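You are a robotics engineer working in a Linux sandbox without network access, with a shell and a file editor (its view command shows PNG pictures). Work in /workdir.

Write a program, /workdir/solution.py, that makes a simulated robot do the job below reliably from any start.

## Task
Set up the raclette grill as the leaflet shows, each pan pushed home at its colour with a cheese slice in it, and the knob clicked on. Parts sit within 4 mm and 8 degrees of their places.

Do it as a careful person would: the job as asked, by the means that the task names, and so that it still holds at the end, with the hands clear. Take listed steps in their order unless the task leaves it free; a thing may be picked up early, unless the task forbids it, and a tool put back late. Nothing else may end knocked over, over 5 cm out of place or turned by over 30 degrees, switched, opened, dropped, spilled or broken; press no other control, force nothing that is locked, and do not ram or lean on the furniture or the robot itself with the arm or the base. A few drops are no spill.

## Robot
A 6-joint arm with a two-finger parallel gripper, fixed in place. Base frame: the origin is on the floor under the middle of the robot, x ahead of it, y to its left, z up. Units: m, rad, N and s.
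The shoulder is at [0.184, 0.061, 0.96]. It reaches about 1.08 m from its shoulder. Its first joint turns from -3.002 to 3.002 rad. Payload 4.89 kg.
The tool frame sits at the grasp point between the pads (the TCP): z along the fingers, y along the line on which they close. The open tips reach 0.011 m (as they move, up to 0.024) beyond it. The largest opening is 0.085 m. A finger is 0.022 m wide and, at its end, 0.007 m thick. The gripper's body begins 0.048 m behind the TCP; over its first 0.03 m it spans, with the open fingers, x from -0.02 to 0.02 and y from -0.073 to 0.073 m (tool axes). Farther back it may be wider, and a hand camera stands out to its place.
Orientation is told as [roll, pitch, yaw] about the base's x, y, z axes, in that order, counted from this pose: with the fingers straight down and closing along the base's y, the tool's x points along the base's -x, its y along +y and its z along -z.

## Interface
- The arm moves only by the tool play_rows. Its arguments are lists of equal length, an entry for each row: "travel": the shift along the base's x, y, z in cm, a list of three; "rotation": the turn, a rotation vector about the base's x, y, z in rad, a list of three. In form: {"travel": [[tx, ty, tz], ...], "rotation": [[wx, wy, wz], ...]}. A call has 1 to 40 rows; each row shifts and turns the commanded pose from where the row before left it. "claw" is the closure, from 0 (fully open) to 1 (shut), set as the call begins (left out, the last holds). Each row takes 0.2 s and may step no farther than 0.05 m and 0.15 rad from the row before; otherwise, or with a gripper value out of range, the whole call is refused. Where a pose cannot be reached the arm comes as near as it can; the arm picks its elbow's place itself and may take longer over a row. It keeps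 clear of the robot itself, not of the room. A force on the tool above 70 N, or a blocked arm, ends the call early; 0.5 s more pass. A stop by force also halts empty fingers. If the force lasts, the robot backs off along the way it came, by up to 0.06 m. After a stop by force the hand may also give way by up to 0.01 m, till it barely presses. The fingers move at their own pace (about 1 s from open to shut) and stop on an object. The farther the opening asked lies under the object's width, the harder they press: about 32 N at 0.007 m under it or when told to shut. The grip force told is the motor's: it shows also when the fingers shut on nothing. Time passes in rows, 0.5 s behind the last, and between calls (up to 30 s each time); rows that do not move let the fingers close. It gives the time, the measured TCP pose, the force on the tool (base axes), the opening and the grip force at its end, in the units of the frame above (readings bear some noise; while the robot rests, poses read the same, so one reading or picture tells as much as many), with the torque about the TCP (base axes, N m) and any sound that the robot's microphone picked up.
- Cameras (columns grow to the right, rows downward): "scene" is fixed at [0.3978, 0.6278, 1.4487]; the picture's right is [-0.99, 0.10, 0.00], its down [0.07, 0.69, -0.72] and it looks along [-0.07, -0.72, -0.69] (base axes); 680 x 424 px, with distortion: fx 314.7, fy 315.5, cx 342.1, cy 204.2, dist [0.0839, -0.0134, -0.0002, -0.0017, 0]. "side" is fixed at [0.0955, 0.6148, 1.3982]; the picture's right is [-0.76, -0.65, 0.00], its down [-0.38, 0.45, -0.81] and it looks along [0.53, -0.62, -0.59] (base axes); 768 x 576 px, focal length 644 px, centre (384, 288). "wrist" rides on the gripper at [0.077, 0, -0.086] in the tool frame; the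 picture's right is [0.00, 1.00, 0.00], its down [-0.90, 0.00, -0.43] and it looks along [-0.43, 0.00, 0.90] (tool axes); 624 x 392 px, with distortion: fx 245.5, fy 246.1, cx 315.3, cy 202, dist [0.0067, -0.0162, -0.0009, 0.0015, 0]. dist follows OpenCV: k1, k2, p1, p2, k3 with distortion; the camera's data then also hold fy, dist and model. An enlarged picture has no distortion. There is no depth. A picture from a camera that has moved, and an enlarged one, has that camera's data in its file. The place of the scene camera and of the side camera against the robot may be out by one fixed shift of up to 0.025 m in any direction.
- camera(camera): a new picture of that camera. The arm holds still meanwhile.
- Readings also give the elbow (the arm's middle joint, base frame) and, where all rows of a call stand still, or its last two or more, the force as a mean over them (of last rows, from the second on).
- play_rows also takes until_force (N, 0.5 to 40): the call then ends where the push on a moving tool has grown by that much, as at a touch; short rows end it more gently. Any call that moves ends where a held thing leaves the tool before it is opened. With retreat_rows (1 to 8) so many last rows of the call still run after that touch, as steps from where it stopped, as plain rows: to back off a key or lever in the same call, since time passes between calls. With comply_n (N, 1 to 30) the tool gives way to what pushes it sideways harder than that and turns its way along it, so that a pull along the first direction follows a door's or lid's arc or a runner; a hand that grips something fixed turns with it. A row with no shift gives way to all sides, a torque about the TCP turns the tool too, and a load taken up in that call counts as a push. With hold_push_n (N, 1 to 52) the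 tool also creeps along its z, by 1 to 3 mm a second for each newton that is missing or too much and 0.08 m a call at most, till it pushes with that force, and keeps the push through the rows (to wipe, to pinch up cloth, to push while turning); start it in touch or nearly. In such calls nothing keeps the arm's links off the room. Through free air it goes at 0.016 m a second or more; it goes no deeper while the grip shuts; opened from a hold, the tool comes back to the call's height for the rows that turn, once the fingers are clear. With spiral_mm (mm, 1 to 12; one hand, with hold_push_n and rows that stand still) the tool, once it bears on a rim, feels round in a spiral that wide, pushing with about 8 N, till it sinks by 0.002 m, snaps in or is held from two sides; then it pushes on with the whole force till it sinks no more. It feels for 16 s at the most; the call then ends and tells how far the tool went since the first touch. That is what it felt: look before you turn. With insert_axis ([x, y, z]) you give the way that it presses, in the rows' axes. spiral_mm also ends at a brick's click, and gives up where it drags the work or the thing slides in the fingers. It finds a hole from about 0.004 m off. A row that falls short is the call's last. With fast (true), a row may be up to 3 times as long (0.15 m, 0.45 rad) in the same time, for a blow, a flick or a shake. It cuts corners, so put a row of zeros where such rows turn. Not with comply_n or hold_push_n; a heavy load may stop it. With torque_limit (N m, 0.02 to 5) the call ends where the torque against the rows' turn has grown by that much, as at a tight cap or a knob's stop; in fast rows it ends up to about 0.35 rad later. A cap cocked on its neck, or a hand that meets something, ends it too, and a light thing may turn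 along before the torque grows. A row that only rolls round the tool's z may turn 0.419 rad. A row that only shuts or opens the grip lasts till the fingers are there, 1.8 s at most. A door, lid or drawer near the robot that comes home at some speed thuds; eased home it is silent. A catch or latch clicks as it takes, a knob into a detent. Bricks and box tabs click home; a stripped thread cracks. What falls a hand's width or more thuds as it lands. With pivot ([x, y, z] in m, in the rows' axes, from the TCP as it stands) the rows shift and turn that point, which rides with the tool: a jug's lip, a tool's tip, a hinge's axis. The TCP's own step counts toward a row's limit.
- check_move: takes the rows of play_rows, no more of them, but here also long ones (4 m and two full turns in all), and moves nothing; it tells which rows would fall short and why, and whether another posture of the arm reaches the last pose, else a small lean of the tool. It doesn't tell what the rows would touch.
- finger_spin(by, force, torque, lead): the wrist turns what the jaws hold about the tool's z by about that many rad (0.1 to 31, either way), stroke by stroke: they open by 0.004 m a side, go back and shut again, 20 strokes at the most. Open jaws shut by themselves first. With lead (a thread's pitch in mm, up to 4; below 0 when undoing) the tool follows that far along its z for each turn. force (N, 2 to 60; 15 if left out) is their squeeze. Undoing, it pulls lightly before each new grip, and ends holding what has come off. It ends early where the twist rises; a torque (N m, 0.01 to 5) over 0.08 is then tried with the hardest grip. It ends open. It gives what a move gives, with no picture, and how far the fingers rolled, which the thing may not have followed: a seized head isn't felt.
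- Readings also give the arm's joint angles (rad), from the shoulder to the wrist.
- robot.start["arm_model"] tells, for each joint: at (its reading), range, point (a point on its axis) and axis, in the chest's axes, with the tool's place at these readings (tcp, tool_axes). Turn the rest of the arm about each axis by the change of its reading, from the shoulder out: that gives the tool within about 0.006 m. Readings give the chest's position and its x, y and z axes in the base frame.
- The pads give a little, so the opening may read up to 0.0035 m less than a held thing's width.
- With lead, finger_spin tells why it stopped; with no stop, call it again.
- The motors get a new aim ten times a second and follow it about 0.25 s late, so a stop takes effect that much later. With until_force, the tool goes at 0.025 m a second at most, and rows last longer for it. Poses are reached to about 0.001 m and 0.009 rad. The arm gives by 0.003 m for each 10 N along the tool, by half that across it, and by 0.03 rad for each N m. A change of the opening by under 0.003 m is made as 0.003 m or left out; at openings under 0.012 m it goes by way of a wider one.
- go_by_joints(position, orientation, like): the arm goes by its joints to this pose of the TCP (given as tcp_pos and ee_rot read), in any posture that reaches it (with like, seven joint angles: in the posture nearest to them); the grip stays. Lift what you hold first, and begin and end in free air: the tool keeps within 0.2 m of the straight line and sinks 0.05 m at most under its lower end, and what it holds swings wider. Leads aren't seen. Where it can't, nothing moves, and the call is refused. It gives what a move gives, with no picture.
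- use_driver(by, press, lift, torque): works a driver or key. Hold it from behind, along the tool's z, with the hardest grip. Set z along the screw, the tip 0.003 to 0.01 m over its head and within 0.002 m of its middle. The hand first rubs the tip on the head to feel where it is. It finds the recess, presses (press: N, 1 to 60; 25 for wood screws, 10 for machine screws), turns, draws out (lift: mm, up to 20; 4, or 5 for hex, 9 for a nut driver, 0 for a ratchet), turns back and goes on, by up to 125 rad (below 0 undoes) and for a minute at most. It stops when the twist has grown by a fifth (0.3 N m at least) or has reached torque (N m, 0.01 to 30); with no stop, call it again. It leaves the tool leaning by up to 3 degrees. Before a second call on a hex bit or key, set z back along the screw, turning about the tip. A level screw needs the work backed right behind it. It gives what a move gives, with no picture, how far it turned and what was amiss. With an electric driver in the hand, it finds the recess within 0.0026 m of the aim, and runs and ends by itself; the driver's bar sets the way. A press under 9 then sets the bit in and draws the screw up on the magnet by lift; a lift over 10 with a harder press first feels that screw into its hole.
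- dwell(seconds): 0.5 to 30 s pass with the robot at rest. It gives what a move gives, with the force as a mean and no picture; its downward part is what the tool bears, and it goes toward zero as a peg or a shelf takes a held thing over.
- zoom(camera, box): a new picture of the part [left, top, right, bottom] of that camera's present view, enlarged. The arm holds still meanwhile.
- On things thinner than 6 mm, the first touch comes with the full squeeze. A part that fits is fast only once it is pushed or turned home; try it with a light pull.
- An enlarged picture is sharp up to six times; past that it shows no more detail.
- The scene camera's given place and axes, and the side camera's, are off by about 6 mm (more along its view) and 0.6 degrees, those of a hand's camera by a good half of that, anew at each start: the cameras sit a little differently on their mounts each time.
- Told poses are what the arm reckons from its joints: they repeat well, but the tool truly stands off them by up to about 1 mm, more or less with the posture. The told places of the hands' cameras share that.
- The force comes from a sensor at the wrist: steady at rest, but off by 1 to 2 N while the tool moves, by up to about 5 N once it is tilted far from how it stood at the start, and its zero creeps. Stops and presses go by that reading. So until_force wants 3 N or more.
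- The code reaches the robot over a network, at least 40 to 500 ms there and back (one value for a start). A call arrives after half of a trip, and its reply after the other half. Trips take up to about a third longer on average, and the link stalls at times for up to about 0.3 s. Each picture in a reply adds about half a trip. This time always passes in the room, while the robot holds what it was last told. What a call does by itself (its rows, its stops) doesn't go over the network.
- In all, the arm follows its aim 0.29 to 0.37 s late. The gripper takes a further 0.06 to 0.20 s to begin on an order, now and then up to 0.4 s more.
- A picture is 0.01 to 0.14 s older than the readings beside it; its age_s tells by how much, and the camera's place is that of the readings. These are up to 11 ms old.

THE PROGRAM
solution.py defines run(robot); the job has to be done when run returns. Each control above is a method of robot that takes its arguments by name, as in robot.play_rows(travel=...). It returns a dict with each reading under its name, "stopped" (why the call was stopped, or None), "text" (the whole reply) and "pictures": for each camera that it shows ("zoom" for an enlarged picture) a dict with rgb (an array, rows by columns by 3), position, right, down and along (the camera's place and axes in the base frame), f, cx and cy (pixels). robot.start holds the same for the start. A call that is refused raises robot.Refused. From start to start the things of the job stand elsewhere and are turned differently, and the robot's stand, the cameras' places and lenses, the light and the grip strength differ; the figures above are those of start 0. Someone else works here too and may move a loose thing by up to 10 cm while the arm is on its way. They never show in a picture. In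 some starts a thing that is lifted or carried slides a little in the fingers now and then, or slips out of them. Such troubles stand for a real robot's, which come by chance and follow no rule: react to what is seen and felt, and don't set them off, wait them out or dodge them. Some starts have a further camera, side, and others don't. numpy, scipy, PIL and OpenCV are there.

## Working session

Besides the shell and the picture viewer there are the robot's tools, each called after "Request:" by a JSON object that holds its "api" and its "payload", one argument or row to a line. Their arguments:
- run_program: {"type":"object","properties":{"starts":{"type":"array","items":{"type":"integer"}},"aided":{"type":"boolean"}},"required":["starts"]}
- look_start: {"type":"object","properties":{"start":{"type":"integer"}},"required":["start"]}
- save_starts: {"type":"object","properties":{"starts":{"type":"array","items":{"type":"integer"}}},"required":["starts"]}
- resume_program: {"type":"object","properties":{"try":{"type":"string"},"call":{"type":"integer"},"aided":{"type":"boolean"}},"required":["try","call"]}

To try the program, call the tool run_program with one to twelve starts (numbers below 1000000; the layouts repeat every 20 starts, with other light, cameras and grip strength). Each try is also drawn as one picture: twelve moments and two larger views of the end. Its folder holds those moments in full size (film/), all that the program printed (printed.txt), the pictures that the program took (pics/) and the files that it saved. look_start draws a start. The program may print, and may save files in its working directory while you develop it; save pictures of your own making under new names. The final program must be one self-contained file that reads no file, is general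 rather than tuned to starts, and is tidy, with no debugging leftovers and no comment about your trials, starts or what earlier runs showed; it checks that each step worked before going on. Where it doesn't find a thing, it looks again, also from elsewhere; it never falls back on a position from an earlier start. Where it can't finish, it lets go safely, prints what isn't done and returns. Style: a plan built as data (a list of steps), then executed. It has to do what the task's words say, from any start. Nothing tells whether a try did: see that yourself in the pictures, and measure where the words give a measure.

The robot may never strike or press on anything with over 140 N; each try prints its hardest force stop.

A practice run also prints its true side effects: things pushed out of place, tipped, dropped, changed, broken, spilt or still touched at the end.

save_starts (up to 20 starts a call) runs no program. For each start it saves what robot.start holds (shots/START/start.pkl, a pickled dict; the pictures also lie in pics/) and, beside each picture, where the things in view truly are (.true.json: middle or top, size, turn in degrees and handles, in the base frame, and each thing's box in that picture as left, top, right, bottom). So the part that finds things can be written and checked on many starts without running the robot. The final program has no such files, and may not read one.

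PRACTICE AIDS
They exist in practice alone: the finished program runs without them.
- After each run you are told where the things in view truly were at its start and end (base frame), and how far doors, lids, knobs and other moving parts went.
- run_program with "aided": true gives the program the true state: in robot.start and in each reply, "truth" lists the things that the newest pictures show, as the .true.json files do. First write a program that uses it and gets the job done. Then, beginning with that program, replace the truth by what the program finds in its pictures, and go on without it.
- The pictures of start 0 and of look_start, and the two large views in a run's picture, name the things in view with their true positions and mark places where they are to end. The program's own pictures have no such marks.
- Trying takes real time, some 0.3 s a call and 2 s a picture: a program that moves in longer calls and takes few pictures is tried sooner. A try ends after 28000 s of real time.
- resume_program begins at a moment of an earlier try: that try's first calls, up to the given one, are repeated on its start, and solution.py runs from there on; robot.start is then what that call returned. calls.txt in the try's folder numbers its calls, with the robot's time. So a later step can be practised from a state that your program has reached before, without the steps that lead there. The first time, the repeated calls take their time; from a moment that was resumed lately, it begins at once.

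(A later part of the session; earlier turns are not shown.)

```bash
cd /workdir; cat src/40_arm.py src/50_kinds.py
```

```text
# ---------------------------------------------------------------- the arm

DOWN = turn(y=180)  # the tool with its fingers straight down


class Trouble(Exception):
    """Something went otherwise than planned, and has to be looked at afresh."""


def wrist_middle(pose):
    """The tool's yaw at which the last joint is in the middle of its range."""
    x, y = spot(pose)[:2] - (60, 0)
    return np.degrees(np.arctan2(y, x) - np.arcsin(min(1, 133 / np.hypot(x, y))))


def bearing(pose):
    """A tool pose as position, yaw within the last joint's range, and lean about x and y."""
    z, w = Rotation.from_matrix((pose @ DOWN)[:3, :3]).as_quat()[2:]
    middle = wrist_middle(pose)
    yaw = middle + (np.degrees(2 * np.arctan2(z, w)) - middle + 180) % 360 - 180
    return np.r_[spot(pose), yaw, turn_of(turn(z=-yaw) @ pose @ DOWN)[:2]]


def stance(x, y, z, yaw, roll=0.0, pitch=0.0):
    return shift(x, y, z) @ turn(z=yaw) @ turn(roll, pitch) @ DOWN


def path(poses, stride, swing):
    """The poses after the first, with more between them so that no step exceeds stride or swing."""
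    steps = []
    for start, end in zip(map(bearing, poses), map(bearing, poses[1:])):
        count = int(max(norm((end - start)[:3]) / stride, norm((end - start)[3:]) / swing)) + 1
        steps += [stance(*between) for between in np.linspace(start, end, count + 1)[1:]]
    return steps


def rows(poses):
    pairs = list(zip(poses, poses[1:]))
    return dict(travel=[((spot(b) - spot(a)) / 10).tolist() for a, b in pairs],
                rotation=[np.radians(turn_of(b @ inv(a))).tolist() for a, b in pairs])


class Arm:
    def __init__(self, robot):
        self.robot, self.snaps, self.mount, self.gains = robot, 0, np.eye(4), None
        self.still_holds = lambda: False  # asked when the robot reports that a held thing has left
        self.read(robot.start)
        self.lens = (robot.start["pictures"] if "wrist" in robot.start["pictures"]
                     else robot.camera(camera="wrist")["pictures"])["wrist"]
        self.eye = inv(self.pose) @ camera_pose(self.lens)

    def read(self, reply):
        roll, pitch, yaw = np.degrees(reply["ee_rot"])
        self.pose = shift(*1000 * np.array(reply["tcp_pos"])) @ turn(z=yaw) @ turn(y=pitch) @ turn(x=roll) @ DOWN
        self.opening, self.burden = 1000 * reply["opening"], -reply["wrist_force"][2]
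        self.snaps += any("heard" in line and "snap" in line for line in reply["text"].splitlines())
        return reply["stopped"] or ""

    def body(self, opening=None):
        return HAND + CAMERA + fingers(round(self.opening if opening is None else opening))

    def reaches(self, poses):
        steps = [self.pose] + path([self.pose, *poses], 200, 45)
        try:
            return "every row is in reach" in self.robot.check_move(**rows(steps))["text"]
        except self.robot.Refused:
            return False

    def move(self, *poses, stride=40, guard=None):
        """Goes through the poses; tells whether it got there before the force grew by guard."""
        stops = [self.pose] + [pose for pose in poses for _ in range(2)]  # a still row keeps each corner sharp
        steps = [self.pose] + path(stops, stride, np.clip(stride / 4, 1, 7.5))
        options = {"until_force": guard} if guard else {}
        while len(steps) > 1:
            stopped = self.read(self.robot.play_rows(**rows(steps[:41]), **options))
            if not stopped:
                steps = steps[40:]
            elif "left the tool" in stopped:
                if not self.still_holds():
                    raise Trouble("it slipped out of the fingers")
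                nearest = np.argmin([norm(bearing(step) - bearing(self.pose)) for step in steps[:41]])
                steps = [self.pose] + path([self.pose, *steps[nearest + 1:]], stride, 7.5)
            elif guard:
                return False
            else:
                raise Trouble(stopped)
        if norm(spot(self.pose) - spot(poses[-1])) > 10:
            raise Trouble("the arm fell short")
        return True

    def grip(self, opening):
        if min(opening, self.opening) < 84:
            claw = float(np.clip(1 - opening / 85, 0, 1))
            self.read(self.robot.play_rows(travel=[[0, 0, 0]], rotation=[[0, 0, 0]], claw=claw))

    def click(self):
        """Presses what it holds down, feeling round for the seat, and tells whether it was heard to snap on."""
        before = self.snaps
        self.read(self.robot.play_rows(**rows([self.pose] * 6), hold_push_n=28, spiral_mm=4, insert_axis=[0, 0, -1]))
        return self.snaps > before

    def rest(self):
        self.read(self.robot.dwell(seconds=0.8))

    def view(self, points):
        """A picture from where the hand stands, enlarged to the points."""
        self.rest()
        local = moved(inv(self.pose @ self.eye @ self.mount), points)
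        size = np.array(self.lens["rgb"].shape[1::-1])
        pixels = self.lens["f"] * local[:, :2] / np.maximum(local[:, 2:], 1) + (self.lens["cx"], self.lens["cy"])
        low, high = pixels.min(axis=0).clip(0, size), pixels.max(axis=0).clip(0, size)
        half = size / 2 * np.clip(max((high - low) / size), 1 / 5, 1)
        middle = ((low + high) / 2).clip(half, size - half)
        box = np.int32(np.r_[middle - half, middle + half]).tolist()
        picture = self.robot.zoom(camera="wrist", box=box)["pictures"]["zoom"]
        self.pose = camera_pose(picture) @ inv(self.eye)
        if self.gains is None:
            self.gains = white_balance(picture["rgb"])
        return View(picture, self.pose, self.opening, self.mount, self.gains)


# ---------------------------------------------------------------- how each kind of part is handled

SAME = np.eye(4)
ALLOWED = (3.6, 7)  # a little inside the 4 mm and 8 degrees that the task allows

# How far a pose may be out, along and about x, y and z.
STEADY = (1, 1, 0.02, 0.02, 0.02, 0.4)
NEARLY = (4, 4, 0.1, 0.02, 0.02, 1)
LEVEL = (8, 8, 0.5, 0.02, 0.02, 20)
SEATED = (3, 3, 2, 2, 2, 2.5)
TILTED = (8, 8, 8, 15, 15, 15)
SLID = [(1, 0.02, 1.5, 0.02, 2, 0.02), (1, 0.02, 5, 0.02, 10, 0.02)]  # down and round between pads that close along y


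def spun(pose, step, span=360):
    return [turn(z=angle) @ pose for angle in np.arange(0, span, step)]


@dataclass
class Grasp:
    """The fingertips' place in the part's frame, and the part's width between them."""
    tip: tuple
    spin: float
    lean: float
    width: float

    @property
    def tool(self):
        return stance(*self.tip, self.spin, 0, self.lean) @ shift(z=-fingertip(self.width))


@dataclass
class Leg:
    """A guarded stretch of the way in. A touch within slack of its end counts as getting there."""
    end: np.ndarray
    stride: float
    guard: float = 4
    slack: float = 1


@dataclass
class Kind:
    shape: list
    rests: list                # poses on level ground as it is laid out
    least_support: float
    strays: list = ()          # further poses on level ground, once it has fallen or been moved
    twins: list = (SAME,)      # turns that leave it looking the same
    grasps: list = ()          # the best first
    endings: list = (SAME,)    # poses against its seat at which it may be let go
    entry: tuple = (0, 0, 45)  # where it is lined up, from that ending
    way_in: list = ()
    tolerance: tuple = ALLOWED
    weight: float = 0.3
    lift: float = 30
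    draw: float = 0            # how far it has to be drawn back to come free of the grill
    soft: bool = False
    shows: bool = False        # whether the camera sees enough of it in the fingers
    clicks: bool = False
    holder: list = ()
    grain: float = 3           # the step in which it is searched for


def pan_kind(colour):
    """A pan is set down in the mouth of its lane and slid home between the pointed dividers."""
    return Kind(
        pan(colour), spun(SAME, 10), 0.48,
        grasps=[Grasp((0, y, 5), 90, lean, 16) for y in (-55, -35) for lean in (14, 0, -15)], entry=(0, -102, 20),
        way_in=[Leg(shift(0, -79, 20), 5), Leg(shift(0, -79, 0), 2, 3, 17), Leg(shift(0, -5, 1), 4, 6),
                Leg(shift(0, 0.5, 0.5), 1, 4, 5)],
        tolerance=(2.5, 3), weight=1.4, draw=100, shows=True)


def plate_kind(shape, side):
    """A plate is set down on its outer back corner, slid against the two walls there, and levelled."""
    def tipped(x, y, z, outward, backward):
        corner = np.array([67 * side, 52, 0])
        return shift(x * side, y, z) @ shift(*corner) @ turn(-backward, outward * side) @ shift(*-corner)

    return Kind(
        shape, spun(SAME, 10), 0.42,
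        grasps=[Grasp((0, 45, 11), spin, lean, 12) for lean in (0, 15, -15) for spin in (0, 180)],
        way_in=[Leg(tipped(-3, -3, 12, 3.5, 4), 5), Leg(tipped(-3, -3, -1.5, 3.5, 4), 1.5, 3, 9),
                *[Leg(tipped(x, y, -0.7, outward, backward), 2, 12, 5) for x, y, outward, backward in (
                    (1.7, -3, 3.5, 4), (1.7, -3, 0, 4), (1.2, 1.7, 0, 4), (0.8, 1.2, 0, 0))]],
        tolerance=(3.6, 3), weight=2.7, grain=6)


ON_EDGE = shift(0, 4, 25) @ turn(x=90)
SLICE_KIND = Kind(
    SLICE, [turn(z=angle) @ ON_EDGE for angle in (75, 90, 105)], 0.48, strays=spun(SAME, 15, 90) + spun(ON_EDGE, 15, 180),
    twins=spun(SAME, 90) + spun(shift(z=8) @ turn(y=180), 90),
    grasps=[Grasp((0, 11, z), 90 * side, lean * side, 50) for z, lean in ((4, 60), (4.5, 25), (1.5, 0)) for side in (1, -1)],
    endings=spun(shift(0, -24.2, 1.5) @ turn(x=25) @ shift(0, 25, 0), 90), entry=(0, 0, 35),
    way_in=[Leg(shift(z=4), 5), Leg(SAME, 1.5, 3, 3)], soft=True, shows=True, holder=SLICE_HOLDER)
KNOB_KIND = Kind(
    KNOB, [SAME], 0.38, strays=spun(shift(0, 10, 14) @ turn(x=90), 20), twins=spun(SAME, 90),
    grasps=[Grasp((0, 0, 9), spin, 0, 27.5) for spin in (0, 45)], endings=spun(SAME, 90),
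    way_in=[Leg(shift(z=16), 5), Leg(shift(z=8), 1.5, 3, 8)], tolerance=(3.6, 90), clicks=True)
SCRAPER_KIND = Kind(
    SCRAPER, [turn(z=90)], 0.38, strays=spun(shift(0, 56, 3.6) @ turn(x=90), 6), twins=spun(SAME, 180),
    grasps=[Grasp((0, 0, 92), 0, 0, 7)] + [Grasp((0, -1.5, 92), 90, lean, 12) for lean in (-45, 45)],
    endings=spun(SAME, 180) + spun(shift(z=22), 180), entry=(0, 0, 55),
    way_in=[Leg(shift(z=7), 3), Leg(shift(z=-0.7), 1.5, 3, 8)], lift=45, shows=True, holder=SCRAPER_HOLDER)
GRILL_KIND = Kind(GRILL, [turn(z=angle) for angle in range(-130, -49, 5)], 0.55,
                  grasps=[Grasp((0, 0, 68), 90, 0, 3)], weight=20, grain=8)
TRAY_KIND = Kind(TRAY, [turn(z=angle) for angle in range(-25, 26, 5)], 0.4, grain=8)


class Part:
    """A thing whose pose is kept against what bears it: the hand, the grill, a pan, or else the room."""

    def __init__(self, name, kind):
        self.name, self.kind, self.base, self.local = name, kind, None, None
        self.doubtful, self.laid_out, self.searches = True, True, 0

    @property
    def known(self):
        return self.local is not None and (not isinstance(self.base, Part) or self.base.known)

    @property
    def pose(self):
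        return self.local if self.base is None else self.base.pose @ self.local

    @property
    def shape(self):
        """Soft cheese narrows to the opening of the fingers."""
        return cheese(self.base.opening) if self.kind.soft and isinstance(self.base, Arm) else self.kind.shape

    @property
    def middle(self):
        points = np.vstack([solid.points for solid in self.kind.shape])
        return moved(self.pose, (points.min(axis=0) + points.max(axis=0)) / 2)

    def set(self, pose, base=None):
        self.base, self.local = base, pose if base is None else inv(base.pose) @ pose

    def rides(self, base):
        return self.base is base or isinstance(self.base, Part) and self.base.rides(base)

    def surround(self, margin):
        points = np.vstack([moved(self.pose, solid.points) for solid in self.kind.shape])
        return np.vstack([points + margin * step for step in np.r_[np.eye(3), -np.eye(3)]])
```

```bash
cd /workdir; cat src/60_scene.py; cat dev/hooks.py
```

```text
# ---------------------------------------------------------------- the table and what lies on it

TABLE_HEIGHT = 740  # roughly; the grill's pose gives it exactly
SAG = 20            # how far a carried part may sink in the fingers


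def grid(middle, radius, grain):
    steps = np.arange(-radius, radius, grain)
    return np.stack(np.meshgrid(steps, steps, [0.0]), axis=-1).reshape(-1, 3) + middle


def patch(middle, depth, width):
    return middle + np.array(list(itertools.product((-depth, depth), (-width, width), (0, 50))))


def apart(shape, a, b):
    """The farthest that a corner of the shape at one pose lies from those at the other."""
    corners = np.vstack([solid.points[::4] for solid in shape[:2]])
    every = np.vstack([solid.points for solid in shape[:2]])
    return norm(moved(a, corners)[:, None] - moved(b, every), axis=2).min(axis=1).max()


def distinct(shape, poses, gap, count):
    kept = []
    for pose in poses:
        if len(kept) < count and all(apart(shape, pose, other) > gap for other in kept):
            kept.append(pose)
    return kept


def at_height(pose, height):
    return shift(z=height - pose[2, 3]) @ pose


def solids(things):
    return [solid.at(pose) for shape, pose in things for solid in shape if solid.colour != "line"]


class Scene:
    def __init__(self, arm):
        self.arm, self.grill, self.table = arm, Part("grill", GRILL_KIND), None
        self.parts, self.trays, self.holders = [], [], []
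        self.ghosts = {}  # each lost part's last place, which is kept clear of until the part is found

    def known(self):
        return [part for part in [self.grill, *self.parts] if part.known]

    def riders(self, base):
        return [part for part in self.known() if part.rides(base)]

    def screens(self, part):
        return [(other.kind.shape, other.pose) for other in self.known() if other is not part] + self.holders

    def obstacles(self, without=()):
        things = [(part.kind.shape, part.pose) for part in self.known() if part not in without]
        trays = [(TRAY[1:] + TRAY_RIMS, tray) for tray in self.trays]
        return solids([*things, *self.ghosts.values(), *trays, *self.holders, (ROOM, self.table)])

    def lose(self, part):
        if part.known:
            self.ghosts.setdefault(part, (part.kind.shape, part.pose))
        part.set(None)
        part.doubtful = True

    def confirm(self, part):
        self.ghosts.pop(part, None)
        part.doubtful = False

    def ground(self, points):
        """The points that are over the table, set on the table, a tray or the grill."""
        points = points.copy()
        points[:, 2] = self.table[2, 3]
        tops = [(tray, (160, 118), 6) for tray in self.trays] + [(self.grill.pose, (172, 56), 79)] * self.grill.known
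        for pose, half, height in tops:
            points[(abs(moved(inv(pose), points)[:, :2]) < half).all(axis=1), 2] += height
        return points[(abs(moved(inv(self.table), points)[:, :2]) < (650, 260)).all(axis=1)]

    # ---- getting about

    def route(self, target):
        """The lowest way to the target that is clear of everything and within reach."""
        start, load = self.arm.pose, self.riders(self.arm)
        carried = solids([(part.kind.shape, inv(start) @ part.pose) for part in load])
        body, obstacles = self.arm.body() + carried, self.obstacles(load)
        if not clear(body, [target], obstacles, 2) or abs(bearing(target)[3] - wrist_middle(target)) > 165:
            return None
        along = self.table[:3, 0]
        corner = shift(*along * (along @ (spot(start) - spot(target)))) @ target
        refusals = 0
        for height in min(start[2, 3], target[2, 3]) + np.arange(0, 330, 10 if load else 20):
            for between in [[], [at_height(corner, height)]][:1 + bool(load)]:
                way = [at_height(start, max(height, start[2, 3])), *between,
                       at_height(target, height if load else max(height, target[2, 3]))]
                steps = path(way, 15, 8)
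                if (clear(carried, [shift(z=-SAG) @ step for step in steps], obstacles, 11)
                        and clear(body, steps, obstacles, 9) and clear(body, path([way[-1], target], 15, 8), obstacles, 2)):
                    if self.arm.reaches(way + [target]):
                        return way + [target]
                    refusals += 1
                    if refusals > 5 or not self.arm.reaches([target]):
                        return None
        return None

    def travel(self, *targets):
        """Goes to the first of the targets that it can get to."""
        way = next(filter(None, map(self.route, targets)), None)
        if way is None:
            raise Trouble("there is no clear way")
        self.arm.move(*way, stride=25 if self.riders(self.arm) else 40)

    def look(self, points, distance, swing, pitch=-12):
        """Points the hand at the points, its camera swung aside from the robot's side, and takes a picture."""
        middle = (points.min(axis=0) + points.max(axis=0)) / 2
        yaw = np.degrees(np.arctan2(middle[1], middle[0]))
        self.travel(*[stance(*middle, yaw + swing * share, 0, lean) @ shift(z=-distance - more)
                      for more, share, lean in itertools.product((0, 60), (1, 0.5), (pitch, 0, 15, -35))])
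        return self.arm.view(points)

    def overview(self, x, y, yaw):
        """A picture of the whole table from above (x, y), and the points on the table that it is to show."""
        self.arm.move(at_height(self.arm.pose, max(self.arm.pose[2, 3], TABLE_HEIGHT + 300)),
                      stance(x, y, TABLE_HEIGHT + 400, yaw, 0, 12))
        points = grid((x, y, TABLE_HEIGHT if self.table is None else self.table[2, 3]), 600, GRILL_KIND.grain)
        points = points[abs(points[:, 0] - x) < 250]
        return self.arm.view(points), points

    # ---- finding things

    def survey(self):
        """Finds the grill, and calibrates the camera on it."""
        for vantage in ((560, 50, 0), (480, 200, 25), (480, -100, -25), (650, 50, 0)):
            view, points = self.overview(*vantage)
            for _, pose in self.candidates([view], self.grill, points, GRILL_KIND.rests)[:1]:
                self.grill.set(pose)
                self.table = shift(*spot(pose)) @ turn(z=-90)
                views = [self.look(self.grill.surround(15), 220, swing, 0) for swing in (0, 60, -60)]
                views += [self.look(patch(moved(pose, (end * 155, 0, 40)), 70, 45), 130, end * swing, pitch)
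                          for end in (-1, 1) for swing, pitch in ((70, -20), (0, 15), (-70, -20))]
                self.arm.mount, pose = calibrate(views, pose)
                self.grill.set(pose)
                self.table = at_height(self.table, pose[2, 3])
                if all(self.shows(self.grill, [view]) for view in views):
                    self.grill.doubtful = self.grill.laid_out = False
                    return views
            self.grill.set(None)
            self.table, self.arm.mount = None, SAME
        raise Trouble("the grill is not to be seen")

    def take_stock(self):
        """Finds the trays at both sides of the grill, and on them the parts that still lie as laid out."""
        parts, sights = [part for part in self.parts if part.laid_out], []
        view, points = self.overview(*np.clip(spot(self.table)[:2], (500, -100), (650, 250)), 0)
        self.trays = []
        for side in (-1, 1):
            beside = points[side * moved(inv(self.table), points)[:, 0] > 250]
            found = [tray for _, tray in self.candidates([view], Part("tray", TRAY_KIND), beside, TRAY_KIND.rests)[:1]]
            self.trays += found
            middle = spot(found[0]) if found else moved(self.table, (side * 335, 0, 0))
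            sights.append((middle, [self.look(patch(middle, 150, 110), 200, side * swing) for swing in (-35, 35)]))
        if len(self.trays) == 2 and parts == self.parts:  # the leaflet stands midway behind the trays
            self.table[:2, 3] = np.mean(self.trays, axis=0)[:2, 3]
        self.holders = []
        for part in parts:
            self.lose(part)
        for _, views in sights:
            self.blank_known(views)
        for part in parts:
            self.find_laid_out(part, sights)
        for kind in (SLICE_KIND, SCRAPER_KIND):  # like parts are used from the nearest on
            row = [part for part in parts if part.kind is kind]
            poses = sorted((part.pose for part in row if part.known), key=lambda pose: pose[0, 3])
            for part, pose in itertools.zip_longest(row, poses):
                part.set(pose)
        for part in parts:
            if part.known:
                self.confirm(part)

    def find_laid_out(self, part, sights):
        kind, found = part.kind, []
        for middle, views in sights:
            ground = self.ground(grid(middle, 165, kind.grain))
            found += [(support, pose, views) for support, pose in self.candidates(
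                views, part, ground[abs(ground[:, 1] - middle[1]) < 125], kind.rests, kind.holder)]
        if found:
            _, pose, views = max(found, key=lambda item: item[0])
            part.set(pose)
            if kind.holder:  # holders stand square on their tray, whose turn is the easier to see
                tray = min(self.trays, key=lambda tray: norm(spot(tray) - part.middle), default=pose)
                angle = (heading(tray) - heading(pose) + 45) % 90 - 45
                part.set(shift(*part.middle) @ turn(z=angle) @ shift(*-part.middle) @ pose)
                self.holders.append((kind.holder, part.pose))
                self.refit(part, views, NEARLY[:5] + (0.2,))
            for view in views:
                view.blank(kind.shape, part.pose)

    def blank_known(self, views):
        for view, part in itertools.product(views, self.known()):
            if not part.doubtful:
                view.blank(part.kind.shape, part.pose)

    def candidates(self, views, part, ground, rests, holder=()):
        """Where the pictures may show the part: (support, pose), the best first."""
        shape, grain = [*part.kind.shape, *holder], part.kind.grain
        rough = [pose for view in views for pose in distinct(shape, rough_poses(view, shape, rests, ground, grain), 5 * grain, 4)]
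        fits = [fit(views, shape, pose, LEVEL, screens=self.screens(part), reaches=(2 * grain, 1.5 * grain) + REACHES)
                for pose in distinct(shape, rough, grain, 8)]
        return sorted([(support, pose) for pose, support in fits if support > 0.7 * part.kind.least_support],
                      key=lambda item: -item[0])

    def shows(self, part, views):
        """Whether the pictures show the part right where it is thought to be."""
        _, support = fit(views, part.shape, part.pose, STEADY, None, self.screens(part), FINE, credit=5)
        return support > part.kind.least_support

    def refit(self, part, views, *spreads, frame=None, credit=0):
        """Corrects the part's pose if the pictures bear it out, and tells whether they do.

        The larger a correction, the more clearly it has to fit better.
        """
        frame = shift(*part.middle) if frame is None else frame
        starts = [(spreads[0], np.zeros(6), FINE)]
        for spread in spreads:
            offsets = [side * step for step in np.diag(spread) if step.max() >= 3 for side in (1.5, -1.5)]
            starts += [(spread, offset, REACHES) for offset in [np.zeros(6), *offsets]]
        shape, best, best_merit = part.shape, None, 0
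        for spread, offset, reaches in starts:
            if best_merit < 0.7:
                start = frame @ twist(offset) @ inv(frame) @ part.pose
                pose, support = fit(views, shape, start, spread, frame, self.screens(part), reaches, credit)
                merit = support - min(0.18, 0.03 * apart(shape, part.pose, pose))
                if support > part.kind.least_support and merit > best_merit:
                    best, best_merit = pose, merit
        if best is not None:
            part.set(best, part.base)
        return best is not None

    def study(self, part, spreads, swings=(-45, 45)):
        """Looks closely from two sides at where the part should be, and tells whether it is there."""
        views = [self.look(part.surround(30), 110, swing) for swing in swings]
        if part.base is not None and not self.refit(part.base, views, STEADY, credit=20):
            part.base.doubtful = True
        if not self.refit(part, views, *spreads):
            return False
        self.confirm(part)
        for rider in self.parts:
            if rider.base is part and rider.doubtful:
                rider.doubtful = not self.refit(rider, views, NEARLY, SEATED, credit=10)
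        return True

    def search(self, part):
        """Looks for a lost part round its last place, and then all over the table."""
        kind = part.kind
        places = [moved(self.table, (x, y, 0)) for x in (-540, -335, -110, 110, 335, 540) for y in (-110, 60)]
        self.lose(part)
        if part in self.ghosts:
            last = spot(at_height(self.ghosts[part][1], self.table[2, 3]))
            places = [last] + sorted(places, key=lambda place: norm(place - last))
        for middle in places * (part.searches < 2):
            with suppress(Trouble):
                views = [self.look(patch(middle, 130, 130), 180, swing) for swing in (-35, 35)]
                self.blank_known(views)
                ground = self.ground(grid(middle, 150, kind.grain))
                for _, pose in self.candidates(views, part, ground, [*kind.rests, *kind.strays])[:2]:
                    part.set(pose)
                    if self.study(part, (LEVEL, TILTED)):
                        return
            self.lose(part)
        part.searches += 1
        raise Trouble(f"the {part.name} is not to be seen")

    def locate(self, part):
        """Makes sure of where the part is."""
        if part.doubtful:
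            self.arm.grip(85)
            spreads = (NEARLY, SEATED if part.base else LEVEL, TILTED)
            seen = part.known and any(self.study(part, spreads, swings) for swings in ((-45, 45), (80, 10)))
            if not seen and part.laid_out:
                self.take_stock()
            if part.doubtful:
                part.laid_out = False
                self.search(part)

    def inspect(self):
        """Looks the grill over, and doubts each part on it that does not show where it was left."""
        self.arm.grip(85)
        views = [self.look(self.grill.surround(50), 180, swing, 0) for swing in (-45, 45)]
        self.grill.doubtful = not self.refit(self.grill, views, STEADY)
        for part in self.parts:
            part.doubtful |= part.base is self.grill and not self.shows(part, views)




# ======== development hooks (not part of the final program)
import pickle as _pk, time as _tm, traceback as _tb, sys as _sys
np.set_printoptions(precision=1, suppress=True, linewidth=200)
_D = dict(n=0, truth=None, t=0, fits=[], sup=[], all={}, cap=1700, t0=None)
class _Cap(BaseException): pass
_read = Arm.read
def _r(self, reply):
    if reply.get('truth'): _D['truth'] = reply['truth']
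    _D['t'] = reply['time']; _D['F'] = reply['wrist_force']; _D['G'] = reply['gripper_force']; _D['text'] = reply['text']; s = _read(self, reply)
    for l in reply['text'].splitlines():
        if 'heard' in l or 'out of reach' in l: print(f"      ! {_D['t']:.0f}s", l[:150])
    if s and 'changed by as much' not in s: print(f"      ! {_D['t']:.0f}s stopped", s[:120], spot(self.pose))
    if _D['t'] > _D['cap']: raise _Cap()
    return s
Arm.read = _r
_view = Arm.view
def _v(self, points):
    v = _view(self, points)
    _D['n'] += 1; v.n = _D['n']; v.truth = _D['truth']
    _pk.dump(dict(rgb=cv2.imencode('.jpg', np.uint8(_D['rgb']), [1, 97, cv2.IMWRITE_JPEG_SAMPLING_FACTOR, 0x111111])[1], told=v.told, tool=v.tool, opening=v.opening, mount=v.mount, f=v.focal, c=v.centre, truth=v.truth), open(f'v{v.n:03d}.pk', 'wb'))
    return v
Arm.view = _v
_vi = View.__init__
def _vinit(self, picture, *a): _D['rgb'] = picture['rgb']; _vi(self, picture, *a)
View.__init__ = _vinit
def _nm(part): return {'cheese slice': 'slice'}.get(part.name, part.name.split()[0])
def _err(part, truth):
    c = part.middle + (0, 0, -2)*np.array(part.name == 'grill'); T = [t for t in (truth or []) if _nm(part) in t['name']]
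    if not T: return ''
    t = min(T, key=lambda t: norm(1000*np.array(t['centre'])-c)); q = part.pose
    return f"err {c-1000*np.array(t['centre'])} yaw {(heading(q)-t['yaw']+45)%90-45:.1f} tilt {slant(q[:3,2]):.1f}/{t['tilt']}"
_fit = fit
def fit(*a, **k):
    q, s = _fit(*a, **k); _D['sup'].append((s, q))
    if _sys._getframe(1).f_code.co_name == 'shows': print(f'    shows sup {s:.2f} at', spot(q).round())
    return q, s
def _pack(screens, c): return [([(x.colour, x.points, isinstance(x, Hollow)) for x in sh], p) for sh, p in screens if norm(spot(p)-c) < 250]
_refit = Scene.refit
def _rf(self, part, views, *spreads, **k):
    _D['sup'] = []; prior, c = part.pose, part.middle; ok = _refit(self, part, views, *spreads, **k); who = _sys._getframe(1).f_code.co_name
    F = views[-1].tool[:3, :3] if who == 'holds' else np.eye(3); S = [s for s, q in _D['sup']]
    used = [i for i, (s, q) in enumerate(_D['sup']) if np.allclose(q, part.pose, atol=1e-6)]
    if who != 'find_laid_out': print(f"    {'fit' if ok else 'FAIL'} {who} {_nm(part)} v{[v.n for v in views]} sup {S[0]:.2f}" + (f"->{S[used[0]]:.2f}#{used[0]}" if used and used[0] else f"(max {max(S):.2f})" if not ok else '') + f" d {(part.middle-c)@F} {turn_of(part.pose@inv(prior))@F} {_err(part, views[-1].truth)}")
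    _D['fits'].append(dict(who=who, name=_nm(part), v=[v.n for v in views], prior=prior, pose=part.pose if ok else max(_D['sup'], key=lambda x: x[0])[1], ok=ok, sup=max(S), spreads=spreads, frame=k.get('frame'), credit=k.get('credit', 0), screens=_pack(self.screens(part), c)))
    return ok
Scene.refit = _rf
_cand = Scene.candidates
def _cd(self, views, part, *a):
    _D['sup'] = []; r = _cand(self, views, part, *a); who = _sys._getframe(1).f_code.co_name
    if who == 'search':
        print(f"    candidates {part.name} v{[v.n for v in views]}", [(round(float(s), 2), spot(q).round().tolist(), round(slant(q[:3, 2]))) for s, q in sorted(_D['sup'], key=lambda x: -x[0])[:3]],
              'truth', [(t['centre'], t['yaw'], t['tilt']) for t in (views[0].truth or []) if _nm(part) in t['name']])
        for s, q in sorted(_D['sup'], key=lambda x: -x[0])[:1]: _D['fits'].append(dict(who=who, name=_nm(part), v=[v.n for v in views], prior=q, pose=q, ok=True, sup=s, spreads=[LEVEL], frame=None, credit=0, screens=_pack(self.screens(part), spot(q))))
    if who == 'find_laid_out': _D.setdefault('st', {}).setdefault(id(part), []).append(round(float(r[0][0]), 2) if r else 0)
    return r
Scene.candidates = _cd
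_move = Arm.move
def _m(self, *poses, **k):
    ok = _move(self, *poses, **k)
    if k.get('guard') and (not ok or k['stride'] <= 1 or k['guard'] > 10): print(f"    move {k['stride']}/{k['guard']}N {'free' if ok else 'TOUCH'} short {spot(self.pose)-spot(poses[-1])} F {_D['F']} op {self.opening:.1f} g {_D['G']}")
    return ok
Arm.move = _m
_click = Arm.click
def _cl(self):
    a = spot(self.pose).copy(); t = _D['t']; r = _click(self); print('    click', r, spot(self.pose)-a, f"{_D['t']-t:.1f}s F", _D['F'], ' | '.join(l for l in _D['text'].splitlines() if 'went' in l or 'felt' in l or 'spiral' in l)[:300]); return r
Arm.click = _cl
_lift = Worker.lift
def _l(self, part, unladen):
    rest = Arm.rest
    def r(s): rest(s); print(f'    weight {s.burden-unladen:.1f} op {s.opening:.1f} g {_D["G"]}')
    Arm.rest = r
    try: _lift(self, part, unladen)
    finally: Arm.rest = rest
Worker.lift = _l
_attempt = Worker.attempt
def _p(self, step):
    print(f"[{_D['t']:.0f}s] {step.words} try {step.tries+1}"); _attempt(self, step)
    if step.part.known and step.base.known:
        e = min([inv(step.goal) @ step.part.pose @ t for t in step.part.kind.twins], key=lambda e: norm(turn_of(e))); print('    DONE' if step.done else '    UNDONE', spot(e), turn_of(e))
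Worker.attempt = _p
_choose = Worker.choose
def _c(self, step):
    r = _choose(self, step); print('    choose', step.part.kind.grasps.index(r[0]), 'pick', bearing(step.part.pose@r[1]@r[0].tool).round(), 'put', bearing(step.goal@r[2]@r[0].tool).round(), r[3]); return r
Worker.choose = _c
_stock = Scene.take_stock
def _s(self):
    _D['st'] = {}; _D['all'] = {}; _stock(self)
    print(f"[{_D['t']:.0f}s] mount", spot(self.arm.mount), turn_of(self.arm.mount), 'grill', spot(self.grill.pose), round(heading(self.grill.pose), 1), 'trays', [(spot(t).round(), round(heading(t), 1)) for t in self.trays])
    for p in self.parts:
        e = _err(p, list(_D['all'].values())) if p.known else 'MISSING'
        if p.laid_out: print('  stock', p.name, _D['st'].get(id(p)), p.middle.round() if p.known else '', round(heading(p.pose)) if p.known else '', e)
Scene.take_stock = _s
_run = run
class _Spy:
    def __init__(s, r): s.__dict__['r'] = r
    def __getattr__(s, k): return getattr(s.r, k)
    def zoom(s, **k):
        o = s.r.zoom(**k); _D['truth'] = o.get('truth'); _D['all'].update({(t['name'], tuple(t['centre'])): t for t in _D['truth'] or []}); return o
def run(robot):
    try: _run(_Spy(robot))
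    except BaseException: print(_tb.format_exc())
    _pk.dump(_D['fits'], open('fits.pk', 'wb')); print('end', _D['t'], 'cpu', _tm.process_time(), '\n'*3000)
```

```bash
cd /workdir; cat src/20_shapes.py src/30_vision.py
```

```text
# ---------------------------------------------------------------- the kit and the hand
# Each part's frame lies under its middle. The grill's x points to its knob, its y to its back.

LANES = (-103.5, -34.5, 34.5, 103.5)
SLOTS = [(-155, y) for y in (40.5, 13.5, -13.5, -40.5)]
SHAFT = (155, -14.8)
PAN_COLOURS = ("red", "yellow", "green", "blue")
BOWL = 35.3

GRILL = [
    block("orange", (138, 172), (-56, 56), (4, 79), edge=2),
    block("orange", (-172, -138), (-56, 56), (4, 79)),
    block(None, (-138, 138), (-56, 56), (4, 20)),
    *[block(None, (-138, 138), about(side * 50, 12), (66, 74)) for side in (-1, 1)],
    *[block(None, (-138, 138), about(side * 55, 2), (74, 77)) for side in (-1, 1)],
    block(None, (-138, 138), (33, 56), (20, 36)),
    block(None, (-138, 138), about(-15.5, 6), (57, 63)),
    block(None, (-138, 138), about(15.5, 6), (57, 63)),
    block(None, (-1.5, 1.5), (-53, 53), (70, 77)),
    block("line", about(SHAFT[0], 5.5), about(SHAFT[1], 5.5), (79, 88)),
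    *[block("line", about(x, 10.3), about(y, 24), (79, 79.1)) for x, y in SLOTS],
]


def pan(colour):
    return [block(colour, about(0, 16.3), (-67, -6.2), (5, 18), edge=2.7),
            Hollow("grey", block(None, about(0, 63.4), about(BOWL, 63.4), (0, 12.3), corner=6, edge=3).points),
            block(None, (-6.5, 6.5), (-7, 4), (8, 12)),
            *[block(None, about(side, 1), about(BOWL, 54), (3, 11.3)) for side in (-30, 30)],
            *[block(None, about(0, 54), about(BOWL + side, 1), (3, 11.3)) for side in (-30, 30)]]


def cheese(width):
    return [block("cream", about(0, width), (-25, 25), (0, 8), edge=1.4)]


PLATE = [block("grey", (-67, 67), (-52, 52), (0, 4.1)),
         block("black", (-22, 22), about(45, 12), (4.1, 27.4), edge=2)]
RIBBED = PLATE + [block("line", about(14.15 * i, 2.6), (-45.4, 33), (4.1, 5.3)) for i in range(-4, 5)]
PANCAKE = PLATE + [Hollow("line", lathed((radius, 4.4), (radius, 4.5)) + (x, -6.1, 0))
                   for x in (-32.1, 32.1) for radius in (26.5, 28.9)]
SLICE = cheese(50)
KNOB = [Solid("grey", lathed((13.2, 0), (13.7, 4), (13.7, 17.5), (12.2, 20)))]
SCRAPER = [block("wood", about(0, 12.1), about(0, 7.3), (57, 112), edge=2.2),
           Solid("wood", [(i * x, j * y, z) for i in (-1, 1) for j in (-1, 1)
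                           for x, y, z in ((10.2, 1.5, 0), (10.2, 2.5, 14), (10.2, 2.5, 48), (5.5, 2.5, 59.5))])]
TRAY = [block("tray", about(0, 331), about(0, 246), (7, 14), corner=20),
        block(None, about(0, 331), about(0, 246), (0, 6))]
TRAY_RIMS = [block(None, about(side * 161, 9), about(0, 246), (0, 14)) for side in (-1, 1)] + [
    block(None, about(0, 331), about(side * 118.5, 9), (0, 14)) for side in (-1, 1)]
SLICE_HOLDER = [block(None, (-21, 21), (-25, -13), about(4, 22))]
SCRAPER_HOLDER = [block(None, (-15, 15), (-8, 8), (0, 24))]
ROOM = [block(None, (-800, 800), (-260, 600), (-40, 0)),  # the table, and where the leaflet leans
        Solid(None, [(x, y, z) for x in (-215, 215) for y, z in ((172, 0), (272, 320), (450, 0), (450, 320))])]


def fingertip(opening):
    """How far the fingertips reach beyond the tool frame."""
    return np.sqrt(57.15 ** 2 - (opening / 2 - 6) ** 2) - 32.7


@lru_cache(maxsize=64)
def fingers(opening):
    """Bounds of the two fingers and their links in the tool frame."""
    tip, half = fingertip(opening), opening / 2

    def piece(side, *sections):
        return Solid(None, [(x, side * y, z) for z, width, ys in sections for x in (-width, width) for y in ys])

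    return [solid for side in (-1, 1) for solid in (
        piece(side, (tip, 9, (half, half + 7)), (tip - 7, 11, (half, half + 13)), (tip - 38, 13.5, (half, half + 16))),
        piece(side, (tip - 30, 13.5, (half + 3, half + 14)), (tip - 44, 13.5, (half, half + 31)),
              (-45, 20, (half / 2, half / 5 + 64)), (-100, 20, (0, 66))))]


HAND = [block(None, (-38, 38), (-38, 38), (-240, -85), corner=20), block(None, (-55, -33), (-25, 25), (-130, -83))]
CAMERA = [block(None, (64, 95), (-25, 25), (-125, -82))]


# ---------------------------------------------------------------- seeing

SHADES = {  # how each material looks, from deep shade to glare
    "grey": "0a0a0a 1a120e 1a1616 2a2616 2a2a2e 3a3a3e 5e626a 868a92 e2daea",
    "tray": "22160e 2a1e16 322622 4a3226 5a3a2a 5a3a2a 563e32 624232 724e3a 6a5246 6e5242 967e72",
    "table": "16222a 2a3e4e 324e62 3a5a72 4e7a96 82ceea",
    "orange": "52261e 662616 5a3a3a 963216 da5a2e e65a26 de662e fa7a36 e27a56 f69642 f6925a faae5e eeaa86 eecebe",
    "red": "be221e ea2e2a ca3e3e de8a8e",
    "yellow": "966e1a eaca2e eeda42 f2f26a f6feb2",
    "green": "2a522a 3e9646 a6deba",
    "blue": "121e3e 224292 3a7aea 668ade a6c2ee",
    "cream": "3a2e16 624a1e 9e8a46 a68e42 f2d26e ded282 f2e6a2 f6feda",
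    "wood": "362616 56321a 423a2a 825a32 86623a 926a3e 927246 9a7e52 a6966e f6ba72 eace9a d6d2b6 faeac6 eef2e6",
}
BACKGROUNDS = ("grey", "tray", "table", "orange")
LOOKALIKES = {"yellow": ("cream", "wood"), "cream": ("yellow", "wood"), "wood": ("cream",),
              "orange": ("red", "yellow", "cream")}
TABLE_TINT = np.array([0.68, 1.02, 1.30])


def colour_tables():
    """For each material, how likely it is against the backgrounds at each colour of a 64 x 64 x 64 cube."""
    def tint(rgb):
        r, g, b = np.log(np.float32(rgb) + 12).T
        glare = np.clip((np.max(rgb, axis=1) - 215) / 40, 0, 1)
        return np.stack([r - g, g - b, (r + g + b) / 15 + 0.2 * glare], axis=1)

    cube = tint(np.indices((64, 64, 64)).reshape(3, -1).T * 4 + 2)
    likeness = {}
    for name, shades in SHADES.items():
        tints = tint([list(bytes.fromhex(shade)) for shade in shades.split()])
        gaps = [norm(cube - one, axis=1) / (0.06 + 0.08 * norm(one[:2])) for one in tints]
        likeness[name] = np.float32(sum((1 + gap ** 2 / 4) ** -4 for gap in gaps)).reshape(64, 64, 64)
    return {name: value / (sum(likeness[other] for other in {name, *BACKGROUNDS}) + 0.01)
            for name, value in likeness.items()}


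COLOURS = colour_tables()


def white_balance(rgb):
    """The gains that give the blue table its usual tint."""
    r, g, b = np.moveaxis(np.float32(rgb), 2, 0)
    table = np.float32(rgb)[(g > 1.2 * r + 5) & (b > 1.05 * g) & (b < 1.6 * g) & (b < 250)]
    if len(table) < 2000:
        return np.ones(3)
    return TABLE_TINT / np.median(table / table.mean(axis=1, keepdims=True), axis=0)


def sample(image, pixels):
    count = pixels.size // 2
    rows = np.resize(np.float32(pixels), (count // 256 + 1, 256, 2))
    values = cv2.remap(image, rows, None, cv2.INTER_LINEAR, borderMode=cv2.BORDER_REPLICATE)
    return values.reshape((-1,) + image.shape[2:])[:count].reshape(pixels.shape[:-1] + image.shape[2:])


def camera_pose(picture):
    pose = shift(*1000 * np.array(picture["position"]))
    pose[:3, :3] = Rotation.from_matrix(np.array([picture[k] for k in ("right", "down", "along")]).T).as_matrix()
    return pose


class View:
    """One undistorted picture of the wrist camera, and the hand as it stood."""

    def __init__(self, picture, tool, opening, mount, gains):
        self.told, self.mount, self.tool, self.opening = camera_pose(picture), mount, tool, opening
        self.focal, self.centre = picture["f"], np.array([picture["cx"], picture["cy"]])
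        self.rgb = cv2.GaussianBlur(np.float32(picture["rgb"] * gains).clip(0, 255), (0, 0), 0.8)
        self.size = np.array(self.rgb.shape[1::-1])
        self.hand = (HAND + fingers(round(opening)), tool)
        self.maps = {}

    @property
    def camera(self):
        return self.told @ self.mount

    def project(self, points):
        local = moved(inv(self.camera), points)
        return self.centre + self.focal * local[..., :2] / np.maximum(local[..., 2:], 1)

    def frames(self, pixels, margin=3):
        return ((pixels > margin) & (pixels < self.size - 1 - margin)).all(axis=-1)

    def map(self, colour):
        """Each pixel's likeness to a colour; "line" is an edge between any two colours."""
        if colour not in self.maps:
            if colour == "line":
                self.maps[colour] = np.zeros(self.rgb.shape[:2], np.float32)
            elif colour == "black":
                self.maps[colour] = self.map("grey") * np.exp(-self.rgb.mean(axis=2) / 90)
            else:
                r, g, b = np.moveaxis(np.uint8(self.rgb) // 4, 2, 0)
                self.maps[colour] = COLOURS[colour][r, g, b]
        return self.maps[colour]

    def blank(self, shape, pose):
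        """Takes a known thing's colours out of the picture, lest it be found again as another."""
        for solid in shape:
            corners = moved(pose, solid.points)
            if solid.colour in SHADES and moved(inv(self.camera), corners)[:, 2].min() > 10:
                ring = cv2.convexHull(np.int32(self.project(corners)))
                for colour in (solid.colour, *LOOKALIKES.get(solid.colour, ())):
                    cv2.fillConvexPoly(self.map(colour), ring, 0)


def outline(view, shape, pose, screens=(), spacing=6.0):
    """Points on the unhidden outline of each solid: (colour, points, outward directions)."""
    eye = spot(view.camera)
    pieces = []
    for solid in shape:
        if solid.colour:
            corners = moved(pose, solid.points)
            pixels = view.project(corners)
            ring = cv2.convexHull(np.float32(pixels), returnPoints=False)[:, 0]
            ring = np.append(ring, ring[0])
            way = np.r_[0, np.cumsum(norm(np.diff(pixels[ring], axis=0), axis=1))]
            stops = np.linspace(0, way[-1], int(np.clip(way[-1] / spacing, 8, 250)), endpoint=False)
            side = np.searchsorted(way, stops, side="right") - 1
            run = corners[ring[side + 1]] - corners[ring[side]]
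            points = corners[ring[side]] + run * ((stops - way[side]) / np.diff(way)[side])[:, None]
            outward = np.cross(run, points - eye)
            pieces.append((solid, points, outward / norm(outward, axis=1)[:, None]))
    owners = np.concatenate([[shape.index(solid)] * len(points) for solid, points, _ in pieces])
    colours = np.array([shape[owner].colour for owner in owners])
    points, outward = (np.vstack([piece[k] for piece in pieces]) for k in (1, 2))
    seen = np.ones(len(points), bool)
    for solids, place in [(shape, pose), *screens]:
        own = solids is shape and place is pose
        local_eye, local = moved(inv(place), eye), moved(inv(place), points + 0.6 * outward)
        rays = (local - local_eye) / norm(local - local_eye, axis=1)[:, None]
        for index, solid in enumerate(solids):
            near = norm(np.cross(rays, solid.middle - local_eye), axis=1) < solid.radius + 2
            near &= seen & ~(own & (owners == index))
            if near.any():
                blends = (colours[near] == solid.colour) & (solid.colour != "line")
                seen[near] = ~solid.hides(local_eye, local[near], -0.2 if own else 1.0,
                                          np.where(blends, 1.1, 1.0)[:, None])
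    return colours[seen], points[seen], outward[seen]


@dataclass
class Edges:
    """What a picture shows along an outline."""
    points: np.ndarray
    outward: np.ndarray
    gap: np.ndarray       # from the outline outward to the edge found
    trust: np.ndarray     # 0 to 1: how sharp that edge is, and how well its colours suit
    fill: np.ndarray      # 0 to 1: how far the solid's colour reaches up to the outline and no farther, if it has one
    noise: np.ndarray

    def weights(self, reach):
        return self.trust / (1 + (self.gap / np.maximum(self.noise, reach / 4)) ** 2) / self.noise ** 2

    def support(self):
        edge = np.minimum(self.trust * 2.5, 1) * np.exp(-(self.gap / self.noise) ** 2 / 8)
        return np.nanmean([edge, self.fill], axis=0)


def find_edges(view, shape, pose, reach, screens=()):
    """The likeliest edge within reach of each point of the outline. Mere lines count only at the least reach."""
    shape = [solid for solid in shape if solid.colour != "line" or reach <= 1]
    colours, points, outward = outline(view, shape, pose, screens)
    framed = view.frames(view.project(points))
    colours, points, outward = colours[framed], points[framed], outward[framed]
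    if not len(points):
        return Edges(points, outward, *np.zeros((4, 0)))
    across = view.project(points + outward) - view.project(points)
    pixel = 1 / norm(across, axis=1)
    side = int(np.clip(0.8 / np.median(pixel), 2, 5))
    span = int(reach / np.median(pixel)) + 2 + side
    steps = np.arange(-span, span + 1)
    path = view.project(points)[:, None] + (across * pixel[:, None])[:, None] * steps[:, None]
    rgb = sample(view.rgb, path)
    around, change = cv2.blur(rgb, (2 * side + 3, 1)) + 15, np.gradient(rgb, axis=1)
    level = around.mean(axis=2)
    shading = change.mean(axis=2) / level
    slope = np.hypot(shading, 1.5 * norm(change - around * shading[..., None], axis=2) / level)
    sharp = slope / (slope + 0.018)
    suits, fill = np.full(slope.shape, 0.5), np.full(len(points), np.nan)
    for colour in set(colours) - {"line"}:
        likeness = sample(view.map(colour), path[colours == colour])
        drop = np.roll(likeness, side, axis=1) - np.roll(likeness, -side, axis=1)
        suits[colours == colour] = np.clip(0.1 * np.roll(likeness, side, axis=1) + drop, 0.02, 1)
        inner, outer = likeness[:, span - side - 1], likeness[:, span + side + 2]
        fill[colours == colour] = inner * (1 - 0.8 * outer)
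    peak = (slope >= np.roll(slope, 1, axis=1)) & (slope > np.roll(slope, -1, axis=1))
    trust = sharp ** 2 * suits * peak * (abs(steps) <= span - side)
    best = np.argmax(trust * np.exp(-(steps / (span - side)) ** 2), axis=1).clip(1, 2 * span - 1)
    rows = np.arange(len(points))
    before, top, after = (slope[rows, best + k] for k in (-1, 0, 1))
    fine = np.clip((after - before) / (2 * (2 * top - before - after) + 1e-6), -0.5, 0.5)
    gap, trust, noise = (steps[best] + fine) * pixel, trust[rows, best], np.hypot(0.25, 0.5 * pixel)
    return Edges(points, outward, gap, trust, fill, noise)


def levers(edges, frame):
    """How each edge point moves outward with a shift and a turn of frame."""
    outward = edges.outward @ frame[:3, :3]
    return np.c_[outward, np.radians(np.cross(moved(inv(frame), edges.points), outward))]


def twist(amounts):
    return shift(*amounts[:3]) @ turn(*amounts[3:])


FINE = (1, 1, 1)  # how far from the outline edges are sought, round by round
REACHES = (5, 4, 3, 2, 1.5, 1, 1)
INDEPENDENT = 0.1  # neighbouring outline points err alike, so each counts for less


def fit(views, shape, pose, spread, frame=None, screens=(), reaches=REACHES, credit=0):
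    """Refines a pose, which may be out by spread along and about the axes of frame.

    Gives the pose and the share of its outline that the pictures bear out; credit is a number
    of further outline points that are taken on trust.
    """
    frame = shift(*spot(pose)) if frame is None else frame
    relative, amounts = inv(frame) @ pose, np.zeros(6)
    stiffness = np.diag(1 / np.maximum(spread, 1e-3) ** 2)
    for reach in reaches:
        normal, pull = stiffness.copy(), -stiffness @ amounts
        for view in views:
            edges = find_edges(view, shape, pose, reach, [view.hand, *screens])
            rows = levers(edges, frame @ shift(*amounts[:3]))
            weighted = rows.T * edges.weights(reach) * INDEPENDENT
            normal, pull = normal + weighted @ rows, pull + weighted @ edges.gap
        amounts = amounts + np.linalg.solve(normal, pull)
        pose = frame @ twist(amounts) @ relative
    support = np.concatenate([find_edges(view, shape, pose, 1, [view.hand, *screens]).support() for view in views])
    return pose, (support.sum() + credit) / (len(support) + credit + 5)


def calibrate(views, grill):
    """Finds how the camera truly sits on the hand, together with the grill's pose."""
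    start, amounts = grill, np.zeros(12)
    stiffness = np.diag(1 / np.array([20, 20, 20, 0.01, 0.01, 5] + [3] * 3 + [0.5] * 3) ** 2)
    for reach in (10, 10, 8, 8, 6, 6) + REACHES:
        normal, pull = stiffness.copy(), -stiffness @ amounts
        for view in views:
            edges = find_edges(view, GRILL, grill, reach, [view.hand])
            rows = np.c_[levers(edges, grill), -levers(edges, view.camera)]
            weighted = rows.T * edges.weights(reach) * INDEPENDENT
            normal, pull = normal + weighted @ rows, pull + weighted @ edges.gap
        amounts = amounts + np.linalg.solve(normal, pull)
        grill = start @ twist(amounts[:6])
        for view in views:
            view.mount = twist(amounts[6:])
    return views[0].mount, grill


def rough_poses(view, shape, rests, ground, grain):
    """Poses on the ground points, the likeliest first, at which the shape's colours fill its outline."""
    shape = [solid for solid in shape if solid.colour in (*SHADES, None)]
    coloured = [solid for solid in shape if solid.colour]
    pixel = np.median(norm(ground - spot(view.camera), axis=1)) / view.focal
    maps = {solid.colour: cv2.GaussianBlur(view.map(solid.colour), (0, 0), 0.4 * grain / pixel) for solid in coloured}
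    found = []
    for rest in rests:
        likely = ground
        for solid in coloured:
            pixels = view.project(likely + moved(rest, solid.middle))
            likely = likely[view.frames(pixels) & (sample(maps[solid.colour], pixels) > 0.2)]
        tiles = likely[:, :2] // (15 * grain) @ [1000, 1]
        for tile in np.unique(tiles):
            places = likely[tiles == tile]
            middle = places.mean(axis=0)
            colours, points, outward = outline(view, shape, shift(*middle) @ rest, (), 2 * grain / pixel)
            scores = np.zeros(len(places))
            for colour in set(colours):
                rim, step = points[colours == colour] - middle, 0.8 * grain * outward[colours == colour]
                inner, outer = (view.project(places[:, None] + rim + k * step) for k in (-1, 1))
                contrast = sample(maps[colour], inner) - sample(maps[colour], outer)
                scores += (contrast * view.frames(outer, 0)).sum(axis=1) / (len(colours) + 5)
            found.append((scores.max(), shift(*places[scores.argmax()]) @ rest))
    return [pose for score, pose in sorted(found, key=lambda item: -item[0]) if score > 0.1]
```

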